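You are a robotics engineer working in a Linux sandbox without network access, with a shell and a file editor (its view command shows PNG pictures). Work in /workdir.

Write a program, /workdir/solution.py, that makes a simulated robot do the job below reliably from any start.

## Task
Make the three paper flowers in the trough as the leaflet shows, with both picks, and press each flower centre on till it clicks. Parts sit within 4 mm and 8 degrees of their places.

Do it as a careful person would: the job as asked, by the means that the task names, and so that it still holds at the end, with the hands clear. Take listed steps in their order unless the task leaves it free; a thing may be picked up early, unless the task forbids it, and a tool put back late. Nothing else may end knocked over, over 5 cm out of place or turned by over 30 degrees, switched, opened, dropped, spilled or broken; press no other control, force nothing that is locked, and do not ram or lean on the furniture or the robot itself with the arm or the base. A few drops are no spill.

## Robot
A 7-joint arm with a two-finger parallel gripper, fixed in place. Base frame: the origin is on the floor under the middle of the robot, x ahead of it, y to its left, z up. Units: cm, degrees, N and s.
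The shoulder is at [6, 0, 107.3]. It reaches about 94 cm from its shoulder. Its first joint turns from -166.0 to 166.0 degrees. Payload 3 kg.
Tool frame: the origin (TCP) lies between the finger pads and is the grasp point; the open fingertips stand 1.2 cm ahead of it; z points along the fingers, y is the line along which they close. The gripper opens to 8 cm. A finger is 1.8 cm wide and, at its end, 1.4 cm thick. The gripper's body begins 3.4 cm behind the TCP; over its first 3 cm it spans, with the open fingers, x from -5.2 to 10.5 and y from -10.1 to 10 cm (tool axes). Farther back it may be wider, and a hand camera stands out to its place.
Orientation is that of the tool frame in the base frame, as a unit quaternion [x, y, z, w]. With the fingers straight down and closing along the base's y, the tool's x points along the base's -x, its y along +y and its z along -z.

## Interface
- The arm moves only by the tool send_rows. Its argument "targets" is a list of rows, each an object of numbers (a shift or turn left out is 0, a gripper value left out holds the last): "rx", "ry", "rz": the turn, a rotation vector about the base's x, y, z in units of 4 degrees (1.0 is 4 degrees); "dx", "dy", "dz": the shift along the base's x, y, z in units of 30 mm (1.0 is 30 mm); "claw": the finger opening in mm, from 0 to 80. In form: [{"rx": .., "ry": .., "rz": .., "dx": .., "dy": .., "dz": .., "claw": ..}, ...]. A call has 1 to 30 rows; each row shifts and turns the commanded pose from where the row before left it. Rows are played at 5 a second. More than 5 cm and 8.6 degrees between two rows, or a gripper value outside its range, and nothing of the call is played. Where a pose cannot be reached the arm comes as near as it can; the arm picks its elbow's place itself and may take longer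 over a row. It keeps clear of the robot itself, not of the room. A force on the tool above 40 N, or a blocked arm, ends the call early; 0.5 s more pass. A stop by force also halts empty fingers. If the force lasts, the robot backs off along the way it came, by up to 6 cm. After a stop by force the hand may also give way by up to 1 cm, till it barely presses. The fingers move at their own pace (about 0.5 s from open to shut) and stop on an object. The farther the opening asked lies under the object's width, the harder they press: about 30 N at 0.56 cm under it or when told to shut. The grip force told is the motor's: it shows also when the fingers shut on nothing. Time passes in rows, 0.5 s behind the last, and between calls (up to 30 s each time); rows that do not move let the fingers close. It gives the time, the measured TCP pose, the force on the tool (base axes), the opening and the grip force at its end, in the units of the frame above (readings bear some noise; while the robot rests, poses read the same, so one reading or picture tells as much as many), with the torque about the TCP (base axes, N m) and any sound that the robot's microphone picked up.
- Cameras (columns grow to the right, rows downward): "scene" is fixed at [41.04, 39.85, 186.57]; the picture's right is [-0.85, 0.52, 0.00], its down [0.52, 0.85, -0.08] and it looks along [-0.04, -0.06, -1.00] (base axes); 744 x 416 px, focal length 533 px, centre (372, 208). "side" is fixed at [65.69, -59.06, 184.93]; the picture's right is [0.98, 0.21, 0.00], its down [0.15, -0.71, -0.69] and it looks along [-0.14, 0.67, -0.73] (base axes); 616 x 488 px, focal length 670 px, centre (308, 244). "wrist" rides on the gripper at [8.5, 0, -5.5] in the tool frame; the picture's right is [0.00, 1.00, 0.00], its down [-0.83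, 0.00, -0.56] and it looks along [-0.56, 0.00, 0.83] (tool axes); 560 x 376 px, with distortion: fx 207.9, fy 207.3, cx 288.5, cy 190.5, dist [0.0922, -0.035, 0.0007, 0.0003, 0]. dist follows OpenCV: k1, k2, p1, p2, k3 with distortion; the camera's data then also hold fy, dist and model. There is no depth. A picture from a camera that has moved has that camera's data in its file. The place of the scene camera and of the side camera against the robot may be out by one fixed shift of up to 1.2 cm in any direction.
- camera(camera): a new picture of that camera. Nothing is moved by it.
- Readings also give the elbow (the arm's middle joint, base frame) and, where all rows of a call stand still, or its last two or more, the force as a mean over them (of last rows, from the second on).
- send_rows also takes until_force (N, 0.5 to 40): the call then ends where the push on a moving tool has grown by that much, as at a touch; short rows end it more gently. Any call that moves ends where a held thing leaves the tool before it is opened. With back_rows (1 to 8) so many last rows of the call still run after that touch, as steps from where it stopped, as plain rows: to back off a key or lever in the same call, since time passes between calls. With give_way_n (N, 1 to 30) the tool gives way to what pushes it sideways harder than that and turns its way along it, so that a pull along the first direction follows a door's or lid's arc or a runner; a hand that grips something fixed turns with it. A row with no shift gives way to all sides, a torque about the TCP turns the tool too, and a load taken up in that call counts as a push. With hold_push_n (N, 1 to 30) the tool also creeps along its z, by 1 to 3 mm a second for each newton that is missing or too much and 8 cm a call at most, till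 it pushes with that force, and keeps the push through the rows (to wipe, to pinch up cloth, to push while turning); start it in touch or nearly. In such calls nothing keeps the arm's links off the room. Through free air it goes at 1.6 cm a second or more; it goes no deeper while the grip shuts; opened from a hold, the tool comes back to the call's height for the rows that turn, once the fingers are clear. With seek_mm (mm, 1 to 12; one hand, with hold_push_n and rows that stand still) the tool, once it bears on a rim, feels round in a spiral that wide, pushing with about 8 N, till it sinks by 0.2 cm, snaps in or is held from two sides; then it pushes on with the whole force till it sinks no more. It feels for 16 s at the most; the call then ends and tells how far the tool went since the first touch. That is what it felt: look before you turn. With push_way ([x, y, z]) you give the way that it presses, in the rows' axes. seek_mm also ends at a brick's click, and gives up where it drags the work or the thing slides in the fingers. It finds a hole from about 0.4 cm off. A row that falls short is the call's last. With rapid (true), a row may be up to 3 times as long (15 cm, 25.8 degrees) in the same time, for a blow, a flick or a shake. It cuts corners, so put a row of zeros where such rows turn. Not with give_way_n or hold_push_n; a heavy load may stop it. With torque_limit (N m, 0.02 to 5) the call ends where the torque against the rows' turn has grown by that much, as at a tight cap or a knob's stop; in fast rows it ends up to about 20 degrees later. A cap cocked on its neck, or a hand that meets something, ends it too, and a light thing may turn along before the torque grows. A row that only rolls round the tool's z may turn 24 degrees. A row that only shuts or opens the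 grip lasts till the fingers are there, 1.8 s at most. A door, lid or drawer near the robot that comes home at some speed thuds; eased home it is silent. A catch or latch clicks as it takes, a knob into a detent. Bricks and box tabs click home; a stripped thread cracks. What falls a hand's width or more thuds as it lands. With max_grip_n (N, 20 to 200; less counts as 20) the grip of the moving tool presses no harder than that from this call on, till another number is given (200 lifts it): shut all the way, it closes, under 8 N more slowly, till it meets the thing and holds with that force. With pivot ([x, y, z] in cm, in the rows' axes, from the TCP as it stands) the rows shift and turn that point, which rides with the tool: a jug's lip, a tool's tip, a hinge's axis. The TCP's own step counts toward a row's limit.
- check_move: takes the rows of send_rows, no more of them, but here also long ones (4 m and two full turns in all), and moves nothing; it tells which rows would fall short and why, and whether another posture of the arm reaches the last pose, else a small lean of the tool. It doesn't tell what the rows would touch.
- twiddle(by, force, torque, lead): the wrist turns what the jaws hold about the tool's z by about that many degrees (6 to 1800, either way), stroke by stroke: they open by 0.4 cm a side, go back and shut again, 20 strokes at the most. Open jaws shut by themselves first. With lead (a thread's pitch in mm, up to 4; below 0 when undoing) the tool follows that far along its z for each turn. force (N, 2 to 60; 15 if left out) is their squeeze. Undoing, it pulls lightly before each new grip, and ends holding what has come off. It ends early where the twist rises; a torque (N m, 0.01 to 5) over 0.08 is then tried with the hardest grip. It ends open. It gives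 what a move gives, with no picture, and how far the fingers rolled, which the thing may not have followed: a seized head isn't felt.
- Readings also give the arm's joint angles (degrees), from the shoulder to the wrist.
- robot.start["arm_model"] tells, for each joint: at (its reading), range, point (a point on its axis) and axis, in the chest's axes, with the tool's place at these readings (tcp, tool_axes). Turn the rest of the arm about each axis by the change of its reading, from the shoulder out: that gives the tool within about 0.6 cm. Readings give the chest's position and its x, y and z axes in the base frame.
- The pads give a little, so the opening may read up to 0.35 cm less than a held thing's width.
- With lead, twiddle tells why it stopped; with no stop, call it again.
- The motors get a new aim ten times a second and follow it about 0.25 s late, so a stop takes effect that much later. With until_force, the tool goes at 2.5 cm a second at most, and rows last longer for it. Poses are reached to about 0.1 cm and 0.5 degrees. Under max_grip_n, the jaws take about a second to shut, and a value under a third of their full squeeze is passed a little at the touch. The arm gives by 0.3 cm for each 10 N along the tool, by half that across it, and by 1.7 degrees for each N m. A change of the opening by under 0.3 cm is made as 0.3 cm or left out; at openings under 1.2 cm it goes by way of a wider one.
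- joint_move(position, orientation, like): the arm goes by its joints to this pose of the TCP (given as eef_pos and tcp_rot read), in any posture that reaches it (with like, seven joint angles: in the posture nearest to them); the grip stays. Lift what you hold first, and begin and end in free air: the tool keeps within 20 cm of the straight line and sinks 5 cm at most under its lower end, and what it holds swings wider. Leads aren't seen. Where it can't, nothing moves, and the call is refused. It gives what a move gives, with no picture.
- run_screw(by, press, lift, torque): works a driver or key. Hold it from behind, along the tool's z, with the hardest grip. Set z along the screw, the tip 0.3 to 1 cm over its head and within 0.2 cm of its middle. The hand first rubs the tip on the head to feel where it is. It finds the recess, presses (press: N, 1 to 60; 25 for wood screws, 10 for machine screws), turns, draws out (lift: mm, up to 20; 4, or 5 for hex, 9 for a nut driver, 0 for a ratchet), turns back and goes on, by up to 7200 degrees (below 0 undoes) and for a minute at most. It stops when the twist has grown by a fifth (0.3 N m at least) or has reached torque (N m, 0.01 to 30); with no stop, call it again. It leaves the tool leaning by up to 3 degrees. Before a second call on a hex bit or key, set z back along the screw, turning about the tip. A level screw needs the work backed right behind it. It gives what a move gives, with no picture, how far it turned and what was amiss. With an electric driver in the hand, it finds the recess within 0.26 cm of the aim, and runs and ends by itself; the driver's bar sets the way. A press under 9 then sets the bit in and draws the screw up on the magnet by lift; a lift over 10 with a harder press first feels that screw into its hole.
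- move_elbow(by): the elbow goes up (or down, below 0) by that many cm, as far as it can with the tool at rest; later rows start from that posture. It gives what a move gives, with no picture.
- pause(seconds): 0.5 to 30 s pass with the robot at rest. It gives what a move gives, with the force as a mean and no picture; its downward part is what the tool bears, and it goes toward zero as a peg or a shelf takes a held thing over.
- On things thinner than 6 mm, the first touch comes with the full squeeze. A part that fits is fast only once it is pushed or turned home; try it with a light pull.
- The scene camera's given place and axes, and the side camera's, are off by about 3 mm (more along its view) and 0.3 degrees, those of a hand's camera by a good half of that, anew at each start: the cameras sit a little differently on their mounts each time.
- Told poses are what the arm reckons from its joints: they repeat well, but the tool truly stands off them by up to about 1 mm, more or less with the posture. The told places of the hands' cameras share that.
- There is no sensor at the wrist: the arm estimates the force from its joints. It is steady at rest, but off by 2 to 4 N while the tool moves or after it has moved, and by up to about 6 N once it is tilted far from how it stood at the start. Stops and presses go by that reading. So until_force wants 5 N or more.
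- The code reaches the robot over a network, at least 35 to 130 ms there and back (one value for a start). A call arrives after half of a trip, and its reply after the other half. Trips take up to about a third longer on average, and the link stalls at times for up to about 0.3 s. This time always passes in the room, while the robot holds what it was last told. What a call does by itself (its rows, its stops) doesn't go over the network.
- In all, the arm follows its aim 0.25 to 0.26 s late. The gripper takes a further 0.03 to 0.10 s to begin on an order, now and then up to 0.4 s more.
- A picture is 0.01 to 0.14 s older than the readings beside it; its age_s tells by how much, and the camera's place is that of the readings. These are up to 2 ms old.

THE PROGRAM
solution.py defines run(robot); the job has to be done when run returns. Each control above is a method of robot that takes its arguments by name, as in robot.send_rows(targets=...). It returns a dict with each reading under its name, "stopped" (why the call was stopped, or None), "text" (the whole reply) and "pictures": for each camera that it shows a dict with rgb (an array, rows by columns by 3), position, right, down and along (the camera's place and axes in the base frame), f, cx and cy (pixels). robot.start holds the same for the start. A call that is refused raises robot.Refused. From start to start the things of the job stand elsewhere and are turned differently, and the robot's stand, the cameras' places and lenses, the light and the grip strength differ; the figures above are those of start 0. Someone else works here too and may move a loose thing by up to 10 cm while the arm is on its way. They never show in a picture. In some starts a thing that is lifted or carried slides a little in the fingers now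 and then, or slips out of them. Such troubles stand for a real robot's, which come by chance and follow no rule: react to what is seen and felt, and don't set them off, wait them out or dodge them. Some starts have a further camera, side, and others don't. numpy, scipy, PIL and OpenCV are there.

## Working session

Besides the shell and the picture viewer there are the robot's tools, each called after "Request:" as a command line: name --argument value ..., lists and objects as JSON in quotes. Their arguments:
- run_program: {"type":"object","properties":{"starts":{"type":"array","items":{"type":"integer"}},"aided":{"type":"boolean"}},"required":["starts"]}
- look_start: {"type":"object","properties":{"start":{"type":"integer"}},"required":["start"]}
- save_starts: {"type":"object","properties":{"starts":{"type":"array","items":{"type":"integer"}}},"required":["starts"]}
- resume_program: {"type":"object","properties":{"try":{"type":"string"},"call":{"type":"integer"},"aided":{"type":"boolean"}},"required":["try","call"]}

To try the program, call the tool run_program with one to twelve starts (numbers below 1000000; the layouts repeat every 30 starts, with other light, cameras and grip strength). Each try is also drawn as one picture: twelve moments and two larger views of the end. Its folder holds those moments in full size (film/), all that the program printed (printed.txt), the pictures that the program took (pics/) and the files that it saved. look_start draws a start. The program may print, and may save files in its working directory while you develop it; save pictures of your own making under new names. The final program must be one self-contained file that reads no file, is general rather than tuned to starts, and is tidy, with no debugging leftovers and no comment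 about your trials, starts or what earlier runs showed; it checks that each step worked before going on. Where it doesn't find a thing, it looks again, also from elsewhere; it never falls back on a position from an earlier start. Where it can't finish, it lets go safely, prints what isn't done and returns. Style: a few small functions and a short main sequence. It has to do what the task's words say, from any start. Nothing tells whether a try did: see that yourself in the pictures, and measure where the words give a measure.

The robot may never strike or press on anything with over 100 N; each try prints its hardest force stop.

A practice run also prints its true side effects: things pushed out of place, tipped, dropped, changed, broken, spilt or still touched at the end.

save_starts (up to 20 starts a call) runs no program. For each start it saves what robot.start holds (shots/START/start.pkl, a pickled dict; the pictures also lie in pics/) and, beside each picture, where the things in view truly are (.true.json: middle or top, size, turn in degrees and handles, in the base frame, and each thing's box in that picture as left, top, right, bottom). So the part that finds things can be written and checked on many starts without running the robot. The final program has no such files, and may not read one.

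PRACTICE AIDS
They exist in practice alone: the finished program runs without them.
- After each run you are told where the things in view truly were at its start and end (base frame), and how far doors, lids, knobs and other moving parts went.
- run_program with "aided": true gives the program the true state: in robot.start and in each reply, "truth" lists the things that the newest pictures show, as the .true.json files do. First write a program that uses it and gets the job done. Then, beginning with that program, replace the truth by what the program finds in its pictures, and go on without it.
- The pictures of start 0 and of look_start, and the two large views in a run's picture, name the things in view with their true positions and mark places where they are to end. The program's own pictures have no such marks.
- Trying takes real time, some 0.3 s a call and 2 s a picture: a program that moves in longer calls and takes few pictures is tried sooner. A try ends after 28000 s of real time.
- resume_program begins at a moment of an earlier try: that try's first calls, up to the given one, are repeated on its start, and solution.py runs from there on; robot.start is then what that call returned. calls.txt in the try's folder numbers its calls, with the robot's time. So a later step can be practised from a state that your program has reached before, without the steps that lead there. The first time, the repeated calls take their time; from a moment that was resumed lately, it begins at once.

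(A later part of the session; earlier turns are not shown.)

View /workdir/tmp/v.png

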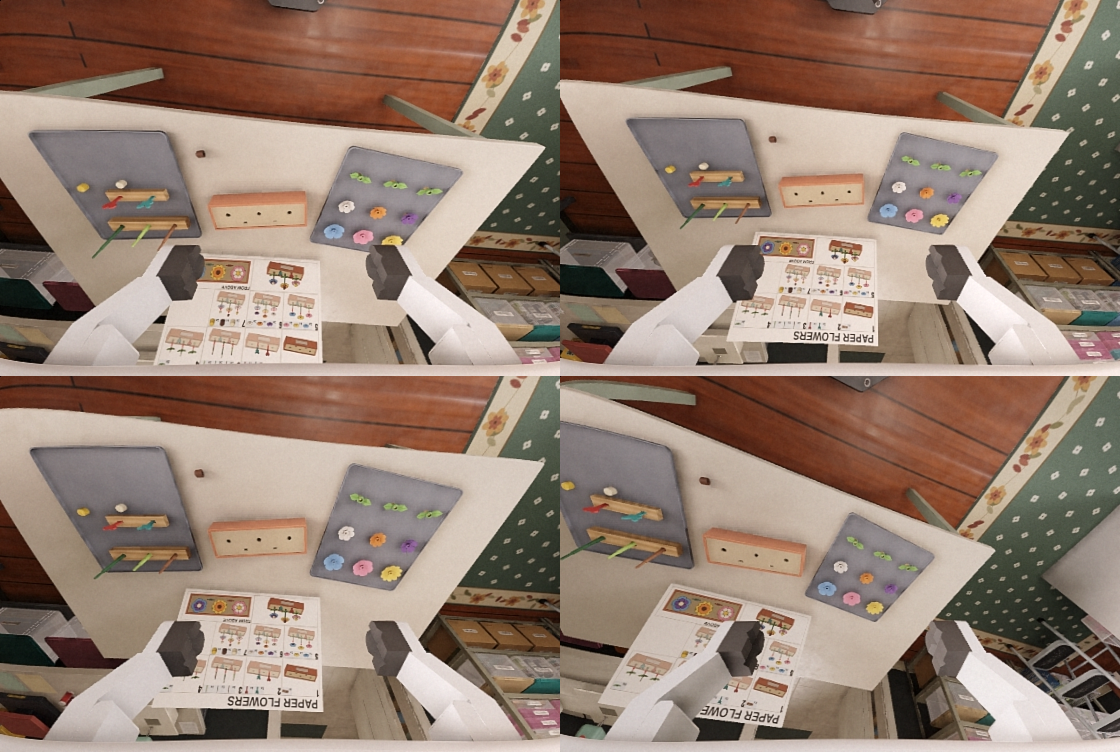

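```bash
cd /workdir && ls && cat src/a_geometry.py src/b_things.py src/c_vision.py
```

```text
__pycache__
build.sh
bundle.py
cam.py
core.py
data.py
dev.py
ed.py
exp.sh
from.sh
lg.sh
off.py
pics
runs
rv.py
shapes.py
sheet.py
shots
solution.py
src
src_v43
src_v54
src_v56
src_v58
src_v61
src_v67
st.py
start0
t1.py
t2.py
t3.py
t4.py
t5.py
t6.py
tmp
truth.py
tv.py
vis.py
"""Makes the three paper flowers and sets both picks, as the leaflet shows.

Every thing has a small model of convex pieces. Its pose is found by fitting the model's outline to
the wrist camera's pictures: on the table, in the hand and in its place. Units are cm and degrees.
"""
import contextlib
import copy
import itertools

import cv2
import numpy as np
from numpy.linalg import inv, norm
from scipy.spatial.transform import Rotation

TABLE, TRAY_FLOOR, PEG_TOP, OVER_ALL = 75.0, 75.5, 76.3, 90.5
SHOULDER = np.array([6.0, 0.0, 107.3])


class Trouble(Exception):
    """A step did not work out."""


# ---------------------------------------------------------------- poses (4 x 4 matrices)

def shift(x=0.0, y=0.0, z=0.0):
    pose = np.eye(4)
    pose[:3, 3] = x, y, z
    return pose


def turn(x=0.0, y=0.0, z=0.0):
    pose = np.eye(4)
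    pose[:3, :3] = Rotation.from_rotvec([x, y, z], degrees=True).as_matrix()
    return pose


def turn_of(pose):
    return Rotation.from_matrix(pose[:3, :3]).as_rotvec(degrees=True)


def carry(pose, points):
    return np.asarray(points) @ pose[:3, :3].T + pose[:3, 3]


def placed_at(pose, position):
    return shift(*(position - pose[:3, 3])) @ pose


def bearing(vector):
    return np.degrees(np.arctan2(vector[1], vector[0]))


def tilt_of(pose):
    return np.degrees(np.arccos(np.clip(pose[2, 2], -1, 1)))


def level(pose):
    return shift(*pose[:3, 3]) @ turn(z=bearing(pose[:3, 0]))


def hand_at(position, heading, lean=0.0):
    """Fingers down, the camera looking along the heading, the fingers tipped that way by lean."""
    return shift(*position) @ turn(z=heading) @ turn(y=180 - lean)


# ---------------------------------------------------------------- shapes (lists of convex pieces)

def box(xs, ys, zs):
    return np.array([(x, y, z) for x in xs for y in ys for z in zs], float)


def lathe(*profile):
    a = np.linspace(0, 2 * np.pi, 24, endpoint=False)
    return np.vstack([np.c_[r * np.cos(a), r * np.sin(a), np.full(len(a), z)] for r, z in profile])


def spun(piece, count):
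    return [carry(turn(z=360 * k / count), piece) for k in range(count)]


def bounds(pieces):
    return np.array([box(*zip(piece.min(0), piece.max(0))) for piece in pieces])


def pick_shape(*lobes):
    heads = [np.array([(x, y, z) for x, z in lobe for y in (-0.15, 0.15)]) for lobe in lobes]
    return [box((-0.4, 0.4), (-0.15, 0.15), (0, 4))] + [piece for head in heads for piece in spun(head, 2)]


def stem_shape(length):
    return [lathe((0.3, 0), (0.45, 0.15), (0.45, 4)), lathe((0.35, 4), (0.35, length - 2.4)),
            lathe((0.24, length - 2.4), (0.24, length - 0.18), (0.12, length))]


def leaf_shape():
    rib = (0.6, 0.2, 0.33), (1.07, 0.7, 0.46), (1.85, 0.75, 0.68), (2.83, 0, 0.95)
    blade = np.vstack([box((x,), (-y, y), (z - 0.1, z)) for x, y, z in rib])
    return [lathe((0.7, 0), (0.7, 0.9))] + spun(blade, 2)


def ring_shape(petals, radius, height, tip_length, half_width):
    a = np.linspace(-np.pi / 2, np.pi / 2, 11)
    x, y = np.r_[radius - tip_length * (1 - np.cos(a)), 0.5, 0.5], np.r_[half_width * np.sin(a), -0.3, 0.3]
    z = 0.1 + (height - 0.1) * ((np.hypot(x, y) - 0.5) / (radius - 0.5)) ** 1.4
    return [lathe((0.6, 0), (0.6, 0.8))] + spun(np.r_[np.c_[x, y, z], np.c_[x, y, z - 0.06]], petals)


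def hand_shape(gap):
    """Both fingers, the hand's body, the camera with its stalk, and the wrist, in the tool frame."""
    y = gap / 2
    tip = box((-0.92, 0.92), (y, y + 1.4), (-0.7, 1.15))
    link = np.r_[box((-0.92, 0.92), (y + 0.8, y + 1.9), (-0.5,)), box((-1.2, 1.2), (y + 0.8, y + 2.9), (-3.4,))]
    return spun(tip, 2) + spun(link, 2) + [
        box((-2.3, 2.3), (-10.2, 10.2), (-3.4, -5)), box((-3.3, 3.3), (-10.2, 10.2), (-5, -12)),
        box((-5.3, 0), (-4.5, 4.5), (-3.6, -12)), box((7.2, 11.6), (-2.3, 2.3), (-4.6, -9.5)),
        box((0, 11), (-2, 2), (-6.2, -12)), box((-6.5, 6.5), (-6.5, 6.5), (-11, -30))]


TABLE_TOP, FLOOR = box((-300, 300), (-300, 300), (0, TABLE)), box((-12.8, 12.8), (-14.8, 14.8), (0, 0.5))
PEGS = np.array([box((-0.55, 0.55), (-0.55, 0.55), (0.5, 2)) + (x, y, 0)
                 for x in (-8.5, 0, 8.5) for y in (-8.5, 0, 8.5)])

# Hue with its tolerance, and the ranges of saturation and brightness, with the table taken as white.
COLOURS = {
    'red': (0, 9, .4, .8, .35, 1.15), 'teal': (186, 12, .3, .75, .3, 1.15), 'green': (100, 9, .28, .65, .3, 1.1),
    'light green': (84, 9, .3, .65, .5, 1.25), 'dark green': (135, 16, .22, .65, .15, .65),
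    'light brown': (22, 7, .3, .62, .35, .9), 'pink': (331, 14, .18, .55, .55, 1.35),
    'yellow': (50, 7, .36, .8, .5, 1.35), 'blue': (211, 8, .3, .65, .5, 1.4), 'white': (230, 999, 0, .06, .8, 1.4),
    'orange': (28, 7, .5, .85, .5, 1.3), 'purple': (265, 10, .3, .65, .3, 1.15), 'brown': (15, 8, .24, .55, .15, .68),
    'cream': (50, 14, .07, .24, .36, 1.35), 'clay': (18, 6, .27, .62, .55, 1.2), 'soil': (40, 7, .11, .26, .6, 1.1),
    'dark': (0, 999, 0, 1, 0, .5), 'wood': (36, 6, .26, .55, .45, 1.1), 'slate': (223, 18, .11, .28, .4, .95),
    'grey': (0, 999, 0, .07, .38, 1.4), 'print': (0, 999, .24, .8, .4, 1.1), 'gleam': (0, 999, 0, .06, .8, 1.4)}


# How a lying part may be taken: the places along it, the hand's turns and rolls, the fingertips' depth under its axis.
WHEN_LYING = {'pick': ((5.05,), (0, 180), (0,), (0.22,)), 'centre': ((0.7,), range(0, 360, 30), (0,), (0.6, 0.15, -0.1)),
              'stem': ((5.2, 6.5, 8.2, 1.5), (0, 180), (0, 4, -4), (0.38,))}


class Thing:
    """Something on the table. Its pose is kept relative to its host, once it sits in or on one."""

    def __init__(self, name, colours, pieces, turns, solid=None, marks=None):
        self.name, self.colours, self.pieces, self.turns, self.marks = name, colours, pieces, turns, marks
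        self.solid, self.edge = bounds(solid or pieces), colours
        corners = np.vstack(pieces)
        self.middle, self.size = (corners.min(0) + corners.max(0)) / 2, np.ptp(corners, axis=0)
        self.host = self.local = self.home = self.last_place = None

    @property
    def pose(self):
        return self.host.pose @ self.local if self.host else self.local

    def put(self, pose, host=None):
        self.host, self.local = host, inv(host.pose) @ pose if host else pose
        if pose is not None:
            self.last_place = pose[:3, 3]

    def holds(self, point):
        """Tells whether the point is over it."""
        return (abs(carry(inv(self.pose), point) - self.middle) < self.size / 2)[:2].all()

    def spins(self):
        """The turns about its axis that leave it looking the same (a round thing has turns = 0)."""
        return [turn(z=angle) for angle in np.arange(0, 360, 360 / (self.turns or 24))]


class Part(Thing):
    """A piece of the kit: where it goes (seat, in its base's frame) and how the jaws take it."""

    def __init__(self, kind, colour, pieces, turns, base, seat, depth, grip_height, width, grip_turn=0):
        super().__init__(f'{colour} {kind}', [colour], pieces, turns)
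        self.kind, self.base, self.seat, self.depth = kind, base, seat, depth
        self.grip, self.width = shift(z=grip_height) @ turn(z=grip_turn), width
        self.angle, self.offset, self.taken, self.misses, self.searches = 0.0, 0.0, False, 0, 0
        self.offsets = itertools.cycle((0.12, -0.12, 0, 0.22, -0.22))
        if colour == 'cream':
            self.colours += ['gleam']

    def rests(self):
        """The ways it can rest on the table: a list of standing poses and, if it can topple, one of lying poses."""
        groups = [[turn(z=angle) for angle in range(0, 360 // (self.turns or 360), 12)]]
        if self.kind in WHEN_LYING:
            groups.append([shift(z=self.size[1] / 2) @ turn(z=angle) @ turn(x=90) for angle in range(0, 360, 12)])
        return [[shift(z=TABLE + 0.25) @ rest for rest in group] for group in groups]

    def tumbles(self, height):
        """The ways it can be caught in a flower, with its middle at this height: one list for each tilt."""
        return [[shift(z=height) @ turn(z=angle) @ turn(x=tilt) @ turn(z=spin) @ shift(*-self.middle)
                 for angle in range(0, 360, 30) for spin in range(0, 360 // (self.turns or 360), 18)]
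                for tilt in (15, 40, 65, 90)]

    def grasps(self):
        """Poses of the hand on the part, in groups that hold it alike, each group with a cost."""
        pose = self.pose
        if tilt_of(pose) > 15 + 35 * (self.kind != 'centre') and self.kind in WHEN_LYING:
            places, sides, rolls, depths = WHEN_LYING[self.kind]
            for depth, roll, place, side, lean in itertools.product(depths, rolls, places, sides, (-43, -35, 22, 12, 0)):
                corner = carry(pose, (0, 0, place)) - (0, 0, depth - 0.03 * abs(roll))
                hand = hand_at(corner, bearing(pose[:3, 2]) + side, lean) @ turn(roll)
                cost = 0.4 * places.index(place) + abs(roll) / 4 + 6 * (side % 90 > 0) + 7 * depths.index(depth)
                yield cost, [hand @ shift(-0.92 * np.sign(lean), 0, -1.15)]
            return
        leans, offsets = (0, 7, -7, 14, -14, 21, -21, 28, -32), [(0, 0, 0)]
        if self.kind == 'stem':
            leans += (35,)
        if self.kind in ('leaves', 'ring'):
            offsets += [(0, 0, 0.38)] + [(0, y, 0.38) for y in (0.5, -0.5) if self.kind == 'leaves']
        if self.kind == 'centre':
            leans, offsets = leans + (-43,), [(0, y, z) for z in (0, 0.35) for y in (0, 0.35, -0.35)]
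        for lean, offset, side in itertools.product(leans, offsets, (90, -90)):
            grip = self.grip @ hand_at(offset, side, lean)
            yield 2 * norm(offset), [pose @ spin @ grip for spin in self.spins()]


def make_trough():
    holes = [lathe((0.44, 4.47)) + (x, 0.6, 0) for x in (-7.5, 0, 7.5)]
    slots = [box((x - 0.47, x + 0.47), (-2.16, -1.84), (4.47,)) for x in (-3.75, 3.75)]
    body = box((-11.62, 11.62), (-3.94, 3.94), (0, 4.83))
    trough = Thing('trough', ['clay', 'soil'], [body], 1, marks=holes + slots)
    trough.edge = ['clay']
    return trough


def make_tray():
    rims = spun(box((12.8, 13.5), (-15.5, 15.5), (0, 1)), 2) + spun(box((-13.5, 13.5), (14.8, 15.5), (0, 1)), 2)
    return Thing('tray', ['slate'], [box((-13.4, 13.4), (-15.4, 15.4), (0, 1))], 2, solid=rims)


def make_racks():
    """The two racks, in their tray's frame, and the places where a stem or a pick can stand in them."""
    racks = Thing('racks', ['wood'], [box((-7.5, 11.5), (-10.5, -7.5), (0.5, 2.5)),
                                      box((-4.25, 8.75), (-1.3, 1.3), (0.5, 1.9))], 1)
    racks.places = {'stem': [shift(x, -9, 0.5) for x in (-4.5, 2, 8.5)], 'pick': [shift(x, 0, 0.5) for x in (-1.5, 6)]}
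    return racks


def make_leaflet():
    """It is found by its large coloured panel. Its y axis runs up the sheet."""
    panel, sheet = box((0.8, 19), (2.2, 8.4), (0,)), box((-21, 21), (0, 31), (-4, 0))
    return Thing('leaflet', ['print'], [panel], 1, solid=[sheet])


def make_parts(trough):
    """The leaflet's steps, in its order."""
    heart = pick_shape([(0, 3.4), (.45, 3.74), (.99, 4.27), (1.28, 4.94), (1.09, 5.53), (.52, 5.72), (0, 5.22)])
    butterfly = pick_shape([(0, 4), (.91, 4.49), (1.4, 5.17), (1.13, 5.72), (.57, 5.56), (0, 4.9)],
                           [(0, 3.7), (.86, 3.43), (1.19, 3.75), (.91, 4.49), (0, 4.5)])
    parts = [Part('pick', 'red', heart, 2, trough, shift(-3.75, -2, 2.1), 2.5, 5.5, 2.6),
             Part('pick', 'teal', butterfly, 2, trough, shift(3.75, -2, 2.1), 2.5, 5.5, 2.8)]
    stems = [Part('stem', colour, stem_shape(length), 0, trough, shift(x, 0.6, 2.1), 2.5, length - 2.4, 0.7)
             for colour, x, length in (('light green', -7.5, 8.8), ('dark green', 0, 11.8), ('light brown', 7.5, 10.3))]
    parts += sorted(stems, key=lambda stem: -stem.size[2])
    parts += [Part('leaves', 'green', leaf_shape(), 2, stem, shift(z=4) @ turn(z=20), stem.size[2] - 4, 1.2, 1.4, 90)
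              for stem in stems]
    large = ('pink', 6, 5.6, .85, 1.18), ('yellow', 10, 5.6, .81, .69), ('blue', 5, 5.42, .82, 1.31)
    small = ('white', 6, 4, .54, .79), ('orange', 8, 4, .57, .62), ('purple', 5, 3.87, .57, .89)
    for rings, radius, height, depth in (large, 2.8, 1.16, 2.4), (small, 2, 1.05, 1.6):
        for stem, (colour, petals, width, *outline) in zip(stems, rings):
            ring = Part('ring', colour, ring_shape(petals, radius, height, *outline), petals, stem,
                        shift(z=stem.size[2] - depth), depth, 1.3, width)
            ring.grip = shift(x=(radius - width / 2) * (petals % 2)) @ ring.grip
            parts.append(ring)
    dome = [lathe((0.8, 0), (0.8, 1.25), (0.72, 1.41), (0.4, 1.53), (0, 1.6))]
    return parts + [Part('centre', colour, dome, 0, stem, shift(z=stem.size[2] - 0.8), 0.8, 1.5, 1.6)
                    for stem, colour in zip(stems, ('yellow', 'brown', 'cream'))]


# ---------------------------------------------------------------- seeing

MOUNT = shift(8.5, 0, -5.47) @ turn(y=-34) @ turn(z=90)
FLAT = (1, 1, 0.05, 0.1, 0.1, 15)
CLOSE = (5, 3, 2, 1.5)


def sample(image, uv):
    uv = np.float32(uv)
    return cv2.remap(np.float32(image), uv[..., 0], uv[..., 1], cv2.INTER_LINEAR, borderMode=cv2.BORDER_REPLICATE)


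def grown(mask, pixels):
    return cv2.dilate(np.uint8(mask), cv2.getStructuringElement(cv2.MORPH_ELLIPSE, (2 * pixels + 1,) * 2)) > 0


def filled(polygons, size):
    mask = np.zeros(size, np.uint8)
    for uv in polygons:
        cv2.fillConvexPoly(mask, np.int32(cv2.convexHull(np.float32(uv)) * 16), 1, shift=4)
    return mask > 0


def white_of(pixels, earlier):
    """The colour of the table, which is the brightest of the greys. It is kept near what earlier pictures gave."""
    usual = np.median(earlier, axis=0) if earlier else np.ones(3)
    greyness = (pixels / usual).min(1) / (pixels / usual).max(1)
    greys = pixels[(greyness > (0.91 if earlier else 0.78)) | (pixels.min(1) > 235)]
    if len(greys) < 100:
        return usual
    white = np.median(greys[greys[:, 1] >= np.percentile(greys[:, 1], 55)], axis=0) / usual
    return usual * np.clip(white / white[1], 0.97, 1.03) * max(white[1], 0.85) if earlier else white


class View:
    """A wrist picture, straightened and colour-balanced, with the poses of the camera and the tool."""

    def __init__(self, picture, gap, mount_error, whites=()):
        told = shift(*picture['position'])
        told[:3, :3] = np.transpose([picture['right'], picture['down'], picture['along']])
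        self.tool = told @ inv(MOUNT)
        self.camera = self.tool @ shift(*mount_error) @ MOUNT
        self.lens = np.array([[picture['f'], 0, picture['cx']], [0, picture['fy'], picture['cy']], [0, 0, 1]])
        self.size = picture['rgb'].shape[:2]
        maps = cv2.initUndistortRectifyMap(self.lens, np.array(picture['dist']), None, self.lens, self.size[::-1], 5)
        rgb = cv2.remap(np.float32(picture['rgb']), *maps, cv2.INTER_CUBIC).clip(1)
        self.hidden = grown(rgb.max(2) <= 1, 3) | grown(self.silhouette(hand_shape(gap)[:5], self.tool), 2)
        self.hidden[[0, -1]] = self.hidden[:, [0, -1]] = True
        self.white = white_of(rgb[~self.hidden], whites)
        self.rgb = np.float32(rgb / self.white)
        self.hsv = cv2.cvtColor(cv2.GaussianBlur(self.rgb, (0, 0), 0.7), cv2.COLOR_RGB2HSV)
        self.likenesses = {}

    def from_tool(self):
        """The same picture, for measuring in the tool frame. In the hand's shadow white looks grey."""
        view = copy.copy(self)
        view.camera = inv(self.tool) @ self.camera
        view.likenesses = dict.fromkeys(('white', 'gleam'), self.likeness(['grey']))
        return view

    def hiding(self, mask):
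        view = copy.copy(self)
        view.hidden = self.hidden | grown(mask, 2)
        return view

    def project(self, points):
        p = carry(inv(self.camera), points)
        return (p[..., :2] / np.maximum(p[..., 2:], 1)) @ self.lens[:2, :2] + self.lens[:2, 2]

    def at_height(self, uv, z):
        ray = self.camera[:3, :3] @ inv(self.lens) @ [*uv, 1]
        return self.camera[:3, 3] + ray * (z - self.camera[2, 3]) / min(ray[2], -0.05)

    def scale(self, point):
        """Pixels for each cm at that point."""
        return self.lens[0, 0] / max(carry(inv(self.camera), point)[2], 4)

    def silhouette(self, pieces, pose):
        return filled([self.project(carry(pose, piece)) for piece in pieces], self.size)

    def likeness(self, colours):
        """How well each pixel matches one of these colours, from 0 to 1."""
        for colour in set(colours) - set(self.likenesses):
            hue, tolerance, s0, s1, v0, v1 = COLOURS[colour]
            h, s, v = cv2.split(self.hsv)
            off = [((h - hue + 180) % 360 - 180) / tolerance, (s - s.clip(s0, s1)) / (0.012 + 0.16 * s0),
                   (v - v.clip(v0, v1)) / 0.1]
            self.likenesses[colour] = np.exp(-np.square(off).sum(0) / 2)
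            if colour == 'gleam':
                # Lit cream is as white as the table, but it is brighter than all round it.
                brighter = cv2.morphologyEx(v, cv2.MORPH_TOPHAT, np.ones((31, 31)))
                self.likenesses[colour] *= np.clip((brighter - 0.025) / 0.04, 0, 1)
        return np.max([self.likenesses[colour] for colour in colours], axis=0)


def outline(view, pieces, pose, above):
    """Points along the visible outline, in the base frame, with their outward normals in the picture."""
    points, normals = [], []
    for piece in pieces:
        corners = carry(pose, piece)
        uv = view.project(corners)
        a = cv2.convexHull(np.float32(uv), returnPoints=False)[:, 0]
        b = np.roll(a, -1)
        length = norm(uv[b] - uv[a], axis=1) + 1e-9
        steps = np.interp(np.arange(0, length.sum(), 2), np.r_[0, length.cumsum()], np.arange(len(a) + 1))
        k = steps.astype(int) % len(a)
        points.append(corners[a[k]] + (steps % 1)[:, None] * (corners[b[k]] - corners[a[k]]))
        normals.append((uv[b] - uv[a])[k, ::-1] * [1, -1] / length[k, None])
    points, normals = np.vstack(points), np.vstack(normals)
    uv = view.project(points)[None]
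    covered = sample(view.silhouette(pieces, pose), uv + 2 * normals)[0] + 9 * sample(view.hidden, uv)[0]
    free = (covered < 0.5) & (carry(inv(pose), points)[:, 2] > above)
    return points[free], normals[free]


def find_edges(view, colours, uv, normals, reach):
    """How far along each normal the thing's colour ends, in pixels, and how clear that edge is."""
    t = np.arange(-reach - 2.5, reach + 2.6, 0.5)
    at = uv[:, None] + normals[:, None] * t[:, None]
    aside = 0.8 * normals[:, None, ::-1] * [1, -1]
    rgb = sum(sample(view.rgb, at + k * aside) for k in (-1, 0, 1)) / 3
    step = norm(rgb[:, 4:] - rgb[:, :-4], axis=2)[:, 2:-2]
    like = sample(view.likeness(colours), at)
    worth = (step * like[:, :-8] * (1 - 0.7 * like[:, 8:]))[:, 1:-1] * (1 - 0.5 * (t[5:-5] / reach) ** 2)
    worth *= (step[:, 1:-1] >= step[:, :-2]) & (step[:, 1:-1] >= step[:, 2:])
    i, k = np.arange(len(uv)), worth.argmax(1)
    a, b, c = step[i, k], step[i, k + 1], step[i, k + 2]
    return t[5:-5][k] + np.clip((c - a) / (8 * b - 4 * a - 4 * c + 1e-9), -0.5, 0.5), np.minimum(worth[i, k] / 0.05, 1)


def fit(thing, pose, views, spread, frame=None, above=-9, reaches=(8, 5, 3, 2, 1.5)):
    """Moves the pose till its outline lies on the edges seen; gives it and the share of the outline that does.

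    spread is how far the pose may be off along and about the axes of frame. What lies lower on the thing
    than above is not used. A seventh unknown takes up how much blur widens the outline.
    """
    frame = shift(*pose[:3, 3]) if frame is None else frame
    stiffness = np.diag(1 / np.r_[spread[:3], np.radians(spread[3:]), 0.25] ** 2)
    layers = [(thing.pieces, thing.edge)] + ([(thing.marks, ['dark'])] if thing.marks else [])
    change, moved = np.zeros(7), pose
    for reach in reaches:
        slopes, misses, clear = [np.zeros((0, 7))], [[]], [[]]
        for view, (pieces, colours) in itertools.product(views, layers):
            points, normals = outline(view, pieces, moved, above)
            if len(points):
                miss, clearness = find_edges(view, colours, view.project(points), normals, reach)
                p = carry(inv(view.camera), points)
                pull = np.c_[normals, -(normals * p[:, :2]).sum(1) / p[:, 2]] * view.lens[0, 0] / p[:, 2:]
                pull = pull @ view.camera[:3, :3].T @ frame[:3, :3]
                slopes.append(np.c_[pull, np.cross(carry(inv(frame), points) - change[:3], pull), np.ones(len(p))])
                misses.append(miss - change[6])
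                clear.append(clearness)
        slopes, misses, clear = map(np.concatenate, (slopes, misses, clear))
        step = np.zeros(7)
        for softness in reach, reach / 2, reach / 3:
            weighted = slopes.T * clear / (1 + ((misses - slopes @ step) / softness) ** 2) ** 2
            step = np.linalg.solve(weighted @ slopes + stiffness, weighted @ misses - stiffness @ change)
        change += step
        moved = frame @ shift(*change[:3]) @ turn(*np.degrees(change[3:6])) @ inv(frame) @ pose
    return moved, np.sum(clear * (abs(misses - slopes @ step) < 1)) / max(len(clear), 10)


def best_fit(thing, poses, views, spread, enough=0.8, favour=0.0, **options):
    """The fit from the first of these poses, unless that is not good enough and another is better by favour."""
    first = fit(thing, poses[0], views, spread, **options)
    others = [fit(thing, pose, views, spread, **options) for pose in poses[1:] if first[1] < enough]
    return max([first] + [other for other in others if other[1] > first[1] + favour], key=lambda result: result[1])


def fit_resting(thing, pose, views, spread, reaches=(8, 5, 3, 2), **options):
    """A fit for a thing whose height is known about as well as pictures tell it: each of the two counts half."""
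    known = fit(thing, pose, views, (*spread[:2], 0.002, *spread[3:]), reaches=reaches, **options)[0]
    free, share = fit(thing, known, views, spread, reaches=(2, 1.5, 1.5), **options)
    return placed_at(free, (known + free)[:3, 3] / 2), share


def seen_share(view, thing, pose, above=-9):
    return fit(thing, pose, [view], (0.05,) * 6, above=above, reaches=(2, 1.5))[1]


def slide(view, thing, pose, radius, ignore=False):
    """Shifts the pose sideways to where its silhouette best covers the thing's colour; gives a score too."""
    middle = carry(pose, thing.middle)
    polygons = [view.project(carry(pose, piece)) for piece in thing.pieces]
    band, reach = int(np.clip(0.6 * view.scale(middle), 3, 8)), int(radius * view.scale(middle)) + 1
    corner = np.floor(np.vstack(polygons).min(0)) - band - 1
    size = np.int32(np.vstack(polygons).max(0) - corner) + band + 2
    if size.max() > 900:
        return 0.0, pose
    inside = filled([uv - corner for uv in polygons], size[::-1])
    around = grown(inside, band) & ~grown(inside, 1)
    like = np.float32(np.where(view.hidden | ignore, 0.2, view.likeness(thing.colours)))
    window = cv2.warpAffine(like, np.c_[np.eye(2), reach - corner], size + 2 * reach, borderValue=0.2)
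    scores = cv2.matchTemplate(window, np.float32(inside / max(inside.sum(), 1) - around / around.sum()), cv2.TM_CCORR)
    _, score, _, best = cv2.minMaxLoc(scores)
    return score, shift(*(view.at_height(view.project(middle) + best - reach, middle[2]) - middle)) @ pose


def merit(view, thing, pose, share, ignore=False):
    """How well the thing matches at this pose, by its edges, its colour and its dark marks: 0 to 1."""
    score = share * slide(view, thing, pose, 0, ignore)[0]
    if thing.marks:
        spots = view.project(carry(pose, [mark.mean(0) for mark in thing.marks]))
        score *= np.clip(1.4 - 1.2 * sample(view.hsv[..., 2], spots[None]).mean(), 0.1, 1)
    return score


def find(view, thing, rests, near, radius, spread, ignore=False):
    """The best match within radius of near, for the thing resting in one of these ways: (merit, pose)."""
    height = np.mean([carry(rest, thing.middle)[2] for rest in rests])
    blur = max(np.sort(thing.size)[1] * view.scale([*near[:2], height]) / 3, 1.5)
    like = np.float32(view.likeness(thing.colours) * ~(view.hidden | ignore))
    blobs = cv2.GaussianBlur(like, (0, 0), blur) - 0.7 * cv2.GaussianBlur(like, (0, 0), 2.5 * blur)
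    peaks = np.argwhere((blobs == cv2.dilate(blobs, np.ones((int(3 * blur),) * 2))) & (blobs > 0.03))
    spots = [view.at_height((u, v), height) for v, u in sorted(peaks, key=lambda peak: -blobs[tuple(peak)])]
    matches = []
    for spot in [spot for spot in spots if norm(spot[:2] - near[:2]) < radius][:8]:
        for reach in thing.size.max() / 2, thing.size.max() / 5:
            poses = [shift(*(spot - carry(rest, thing.middle))[:2]) @ rest for rest in rests]
            tries = sorted((slide(view, thing, pose, reach, ignore) for pose in poses), key=lambda t: -t[0])
            spot = carry(tries[0][1], thing.middle)
        matches += tries[:2]
    results = [(0.0, None)]
    for _, pose in sorted(matches, key=lambda match: -match[0])[:6]:
        pose, share = fit(thing, pose, [view], spread)
        results.append((merit(view, thing, pose, share, ignore), pose))
    return max(results, key=lambda result: result[0])


def locate(part, views, near, radius, caught=False):
    """The best match for a part that may stand or lie at any height, from two pictures: (merit, pose)."""
    tilt, results = 1 if part.kind == 'centre' and not caught else 10, [(0.0, None)]
    for view, rests in itertools.product(views, part.tumbles(near[2]) if caught else part.rests()):
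        pose = find(view, part, rests, near, radius, FLAT)[1]
        if pose is not None:
            middle = carry(pose, part.middle)
            poses = [shift(*(view.at_height(view.project(middle), middle[2] + z) - middle)) @ pose
                     for z in np.arange(0, 5, 0.8)]
            pose, share = best_fit(part, poses, views, (1, 1, 1, tilt, tilt, 15), frame=shift(*middle))
            if carry(pose, np.vstack(part.pieces))[:, 2].min() > TABLE - 0.6 and norm(middle - SHOULDER) < 100:
                results.append((np.mean([merit(other, part, pose, share) for other in views]), pose))
    return max(results, key=lambda result: result[0])


def find_trays(view):
    """The poses of the trays, each begun from the rectangle round a large slate-coloured patch."""
    mask = cv2.morphologyEx(np.uint8((view.likeness(['slate']) > 0.4) & ~view.hidden), cv2.MORPH_OPEN, np.ones((3, 3)))
    borders = cv2.findContours(mask, cv2.RETR_EXTERNAL, cv2.CHAIN_APPROX_SIMPLE)[0]
    boxes = [cv2.minAreaRect(np.float32([view.at_height(uv, TABLE + 0.9)[:2] for uv in border[:, 0]]))
             for border in borders if cv2.contourArea(border) > 900]
    tray, poses = make_tray(), []
    for middle, _, angle in [rectangle for rectangle in boxes if 18 < min(rectangle[1]) and max(rectangle[1]) < 36]:
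        starts = [shift(*middle, TABLE) @ turn(z=angle + spin) @ shift(x, y)
                  for x, y in ((0, 0), (0, 2), (0, -2), (2, 0), (-2, 0)) for spin in (0, 90)]
        pose, share = best_fit(tray, starts, [view], FLAT)
        note('tray', share, pose)
        poses += [level(pose)] * int(share > 0.55)
    return poses


def mount_error(view, gap):
    """How far the camera sits off its told place, from where it sees the dark fingertips."""
    tips = Thing('fingertips', ['dark'], spun(box((-0.96, 0.96), (gap / 2, gap / 2 + 0.88), (-0.46, 0.9)), 2), 2)
    view.hidden = view.silhouette([box((-0.9, 0.9), (-gap / 2 - 0.1, gap / 2 + 0.1), (-0.4, 0.85))], view.tool)
    pose, share = fit(tips, view.tool, [view], (0.3,) * 3 + (0.01,) * 3, view.tool, reaches=(10, 7, 5, 3, 2, 1.5))
    return -(inv(view.tool) @ pose)[:3, 3], share
```

```bash
cd /workdir && cat src/d_arm.py; ls runs | tail -15; cat runs/066_start194/log.txt; ls runs/066_start194 runs/066_start194/pics
```

```text
# ---------------------------------------------------------------- moving

def raised(pose, height):
    return shift(z=height) @ pose


def heading_of(pose):
    """Where the hand's camera looks, unwrapped into the range that the wrist can turn through."""
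    away = bearing(pose[:3, 3] - SHOULDER)
    return away + (bearing(pose[:3, 1]) - 90 - away + 140) % 360 - 140


def path(start, end, step=3.0):
    """Poses that ease from start to end, rolling the way that the wrist allows."""
    swing, way = heading_of(end) - heading_of(start), end[:3, 3] - start[:3, 3]
    rest = turn_of(end @ inv(start @ turn(z=-swing)))
    count = int(max(norm(way) / step, (abs(swing) + norm(rest)) / 5)) + 1
    return [placed_at(turn(*(t * rest)) @ start @ turn(z=-t * swing), start[:3, 3] + t * way)
            for t in (1 - np.cos(np.linspace(0, np.pi, count + 1)[1:])) / 2]


def strain(pose):
    """How awkward the arm finds a pose, by its stretch, its wrist's twist and the lean. Under 1.3 is easy."""
    away, along = pose[:3, 3] - SHOULDER, pose[:3, 2]
    outward = away * [1, 1, 0] - along * (away[:2] @ along[:2])
    stretch = norm(away - 20.7 * along - 8.8 * outward / norm(outward))
    lean = 180 - tilt_of(pose)
    twist = abs(heading_of(pose) - bearing(away) - 40) + min(lean, 25)
    return twist / 200 + 0.06 * max(twist - 110, 0) + max(stretch - 68, 0) ** 2 + 0.04 * lean


def clearance(boxes, others):
    """The least gap between two sets of boxes, each given by its eight corners (below 0 where they overlap)."""
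    def gaps(first, second):
        axes = first[:, [4, 2, 1]] - first[:, :1]
        axes /= norm(axes, axis=2, keepdims=True)
        own, other = np.einsum('iak,ick->iac', axes, first), np.einsum('iak,jck->ijac', axes, second)
        return np.maximum(other.min(3) - own.max(2)[:, None], own.min(2)[:, None] - other.max(3)).max(2)
    return np.maximum(gaps(boxes, others), gaps(others, boxes).T).min()


class Arm:
    """Moves the robot. aim is the pose last commanded, pose the one measured."""

    def __init__(self, robot):
        self.robot, self.mount_error, self.whites = robot, np.zeros(3), []
        self.clicked = self.stuck = False
        self.take(robot.start, True)

    def take(self, reply, stopped):
        self.reply, self.gap = reply, reply['finger_gap']
        self.pose = shift(*reply['eef_pos'])
        self.pose[:3, :3] = Rotation.from_quat(reply['tcp_rot']).as_matrix()
        if stopped:
            self.aim = self.pose

    def rows_to(self, poses):
        """Rows through these poses, rounded as the robot rounds them, and the pose at which they end."""
        rows, aim = [], self.aim
        for pose in poses:
            step, swing = (pose - aim)[:3, 3].round(2), turn_of(pose @ inv(aim)).round(1)
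            rows.append(dict(zip(('dx', 'dy', 'dz', 'rx', 'ry', 'rz'), np.r_[step / 3, swing / 4].tolist())))
            aim = placed_at(turn(*swing) @ aim, aim[:3, 3] + step)
        return rows, aim

    def reaches(self, pose):
        """Tells whether the arm can come down to this pose from above. The robot is asked where in doubt."""
        over = raised(pose, max(OVER_ALL + 4 - pose[2, 3], 0))
        if max(strain(pose), strain(over)) < 1.3:
            return True
        poses = path(self.aim, over)
        rows = self.rows_to(poses[::len(poses) // 20 + 1] + [over, pose, raised(pose, -0.5)])[0]
        return 'would fall short' not in self.robot.check_move(targets=rows)

    def play(self, poses, gap=None, **options):
        """Sends rows through these poses; tells whether all were played."""
        for first in range(0, len(poses), 30):
            rows, self.aim = self.rows_to(poses[first:first + 30])
            if gap is not None:
                rows[0]['claw'] = float(np.clip(10 * gap, 0, 80))
            reply = self.robot.send_rows(targets=rows, **options)
            self.take(reply, reply['stopped'])
            self.clicked |= 'snap' in reply['text'] or 'click' in reply['text']
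            note('rows', self, len(rows), gap, options)
            if reply['stopped']:
                return False
        return True

    def go(self, pose, gap=None, step=3.0, **options):
        """Moves through free air."""
        for _ in range(4):
            played = self.play(path(self.aim, pose, step), gap, **options)
            if played and norm((self.pose - pose)[:3, 3]) < 0.6:
                return
            if not played and 'left the tool' not in self.reply['stopped']:
                raise Trouble('the hand met something')
            self.aim = self.pose
        self.stuck = True
        raise Trouble('a pose is out of reach')

    def settle(self, pose):
        """Spirals in on a nearby pose, which frees the joints' friction and lands closer than a straight move."""
        spiral = [shift(*(0.025 * k * np.array([np.cos(2.1 * k), np.sin(2.1 * k)]))) @ pose for k in range(8, -1, -1)]
        for _ in range(3):
            if self.play(path(self.aim, pose)[:-1] + spiral) and norm((self.pose - pose)[:3, 3]) < 0.1:
                break
            self.aim = self.pose

    def jaws(self, gap, force=20):
        self.play([self.aim], gap, max_grip_n=force)

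    def swing_to(self, pose):
        """Goes to the pose by the joints, into a posture with the elbow up, if the robot can."""
        away, quaternion = bearing(pose[:3, 3] - SHOULDER), Rotation.from_matrix(pose[:3, :3]).as_quat()
        with contextlib.suppress(self.robot.Refused):
            self.take(self.robot.joint_move(position=pose[:3, 3].tolist(), orientation=quaternion.tolist(),
                                            like=[away, -30, 0, 140, 0, 65, away]), True)

    def look(self):
        view = View(self.robot.camera(camera='wrist')['pictures']['wrist'], self.gap, self.mount_error, self.whites)
        self.whites.append(view.white)
        return view


063_start213
064_start213
065_start213
066_start192
066_start193
066_start194
066_start195
066_start196
066_start197
066_start198
066_start199
066_start200
066_start201
066_start202
066_start203
    #2 t3 n1 [ 30.1   29.52 113.01] h51 j-25 e[0.09 0.06 0.01] F[1.4, -0.3, -0.1] gap 7.99 0.0
    #6 t6 n1 [ 29.99  29.56 121.98] h51 j-24 e[-0.02  0.1  -0.02] F[-1.2, -0.4, -0.9] gap 7.99 0.1
    #10 t8 n1 [ 36.29  37.19 120.06] h51 j-36 e[-0.03 -0.02  0.06] F[-0.5, 0.1, 0.0] gap 7.99 0.1
    #14 t11 n1 [ 22.36  36.51 120.04] h66 j-25 e[-0.02  0.02  0.04] F[-0.5, -0.4, 0.3] gap 7.99 0.1
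    #18 t14 n1 [ 38.42  23.4  120.06] h36 j-16 e[-0.01 -0.01  0.06] F[-0.1, 0.2, 0.7] gap 7.99 0.1
CRASH Traceback (most recent call last):
  File "solution.py", line 1467, in run
    job.survey()
    ~~~~~~~~~~^^
  File "solution.py", line 863, in survey
    raise Trouble('the trays and the trough were not all found')
<run_path>.Trouble: the trays and the trough were not all found

    #21 t16 n1 [ 38.42  23.4  120.05] h36 j-16 e[-0.01 -0.01  0.05] F[0.0, 0.0, 0.8] gap 7.99 0.0
runs/066_start194:
calls.txt
film
film.png
log.txt
pics
printed.txt
solution.py

runs/066_start194/pics:
000_scene.json
000_scene.png
000_side.json
000_side.png
000_wrist.json
000_wrist.png
003_wrist.json
003_wrist.png
004_wrist.json
004_wrist.png
008_wrist.json
008_wrist.png
009_wrist.json
009_wrist.png
012_wrist.json
012_wrist.png
013_wrist.json
013_wrist.png
017_wrist.json
017_wrist.png
018_wrist.json
018_wrist.png
021_wrist.json
021_wrist.png
022_wrist.json
022_wrist.png
```

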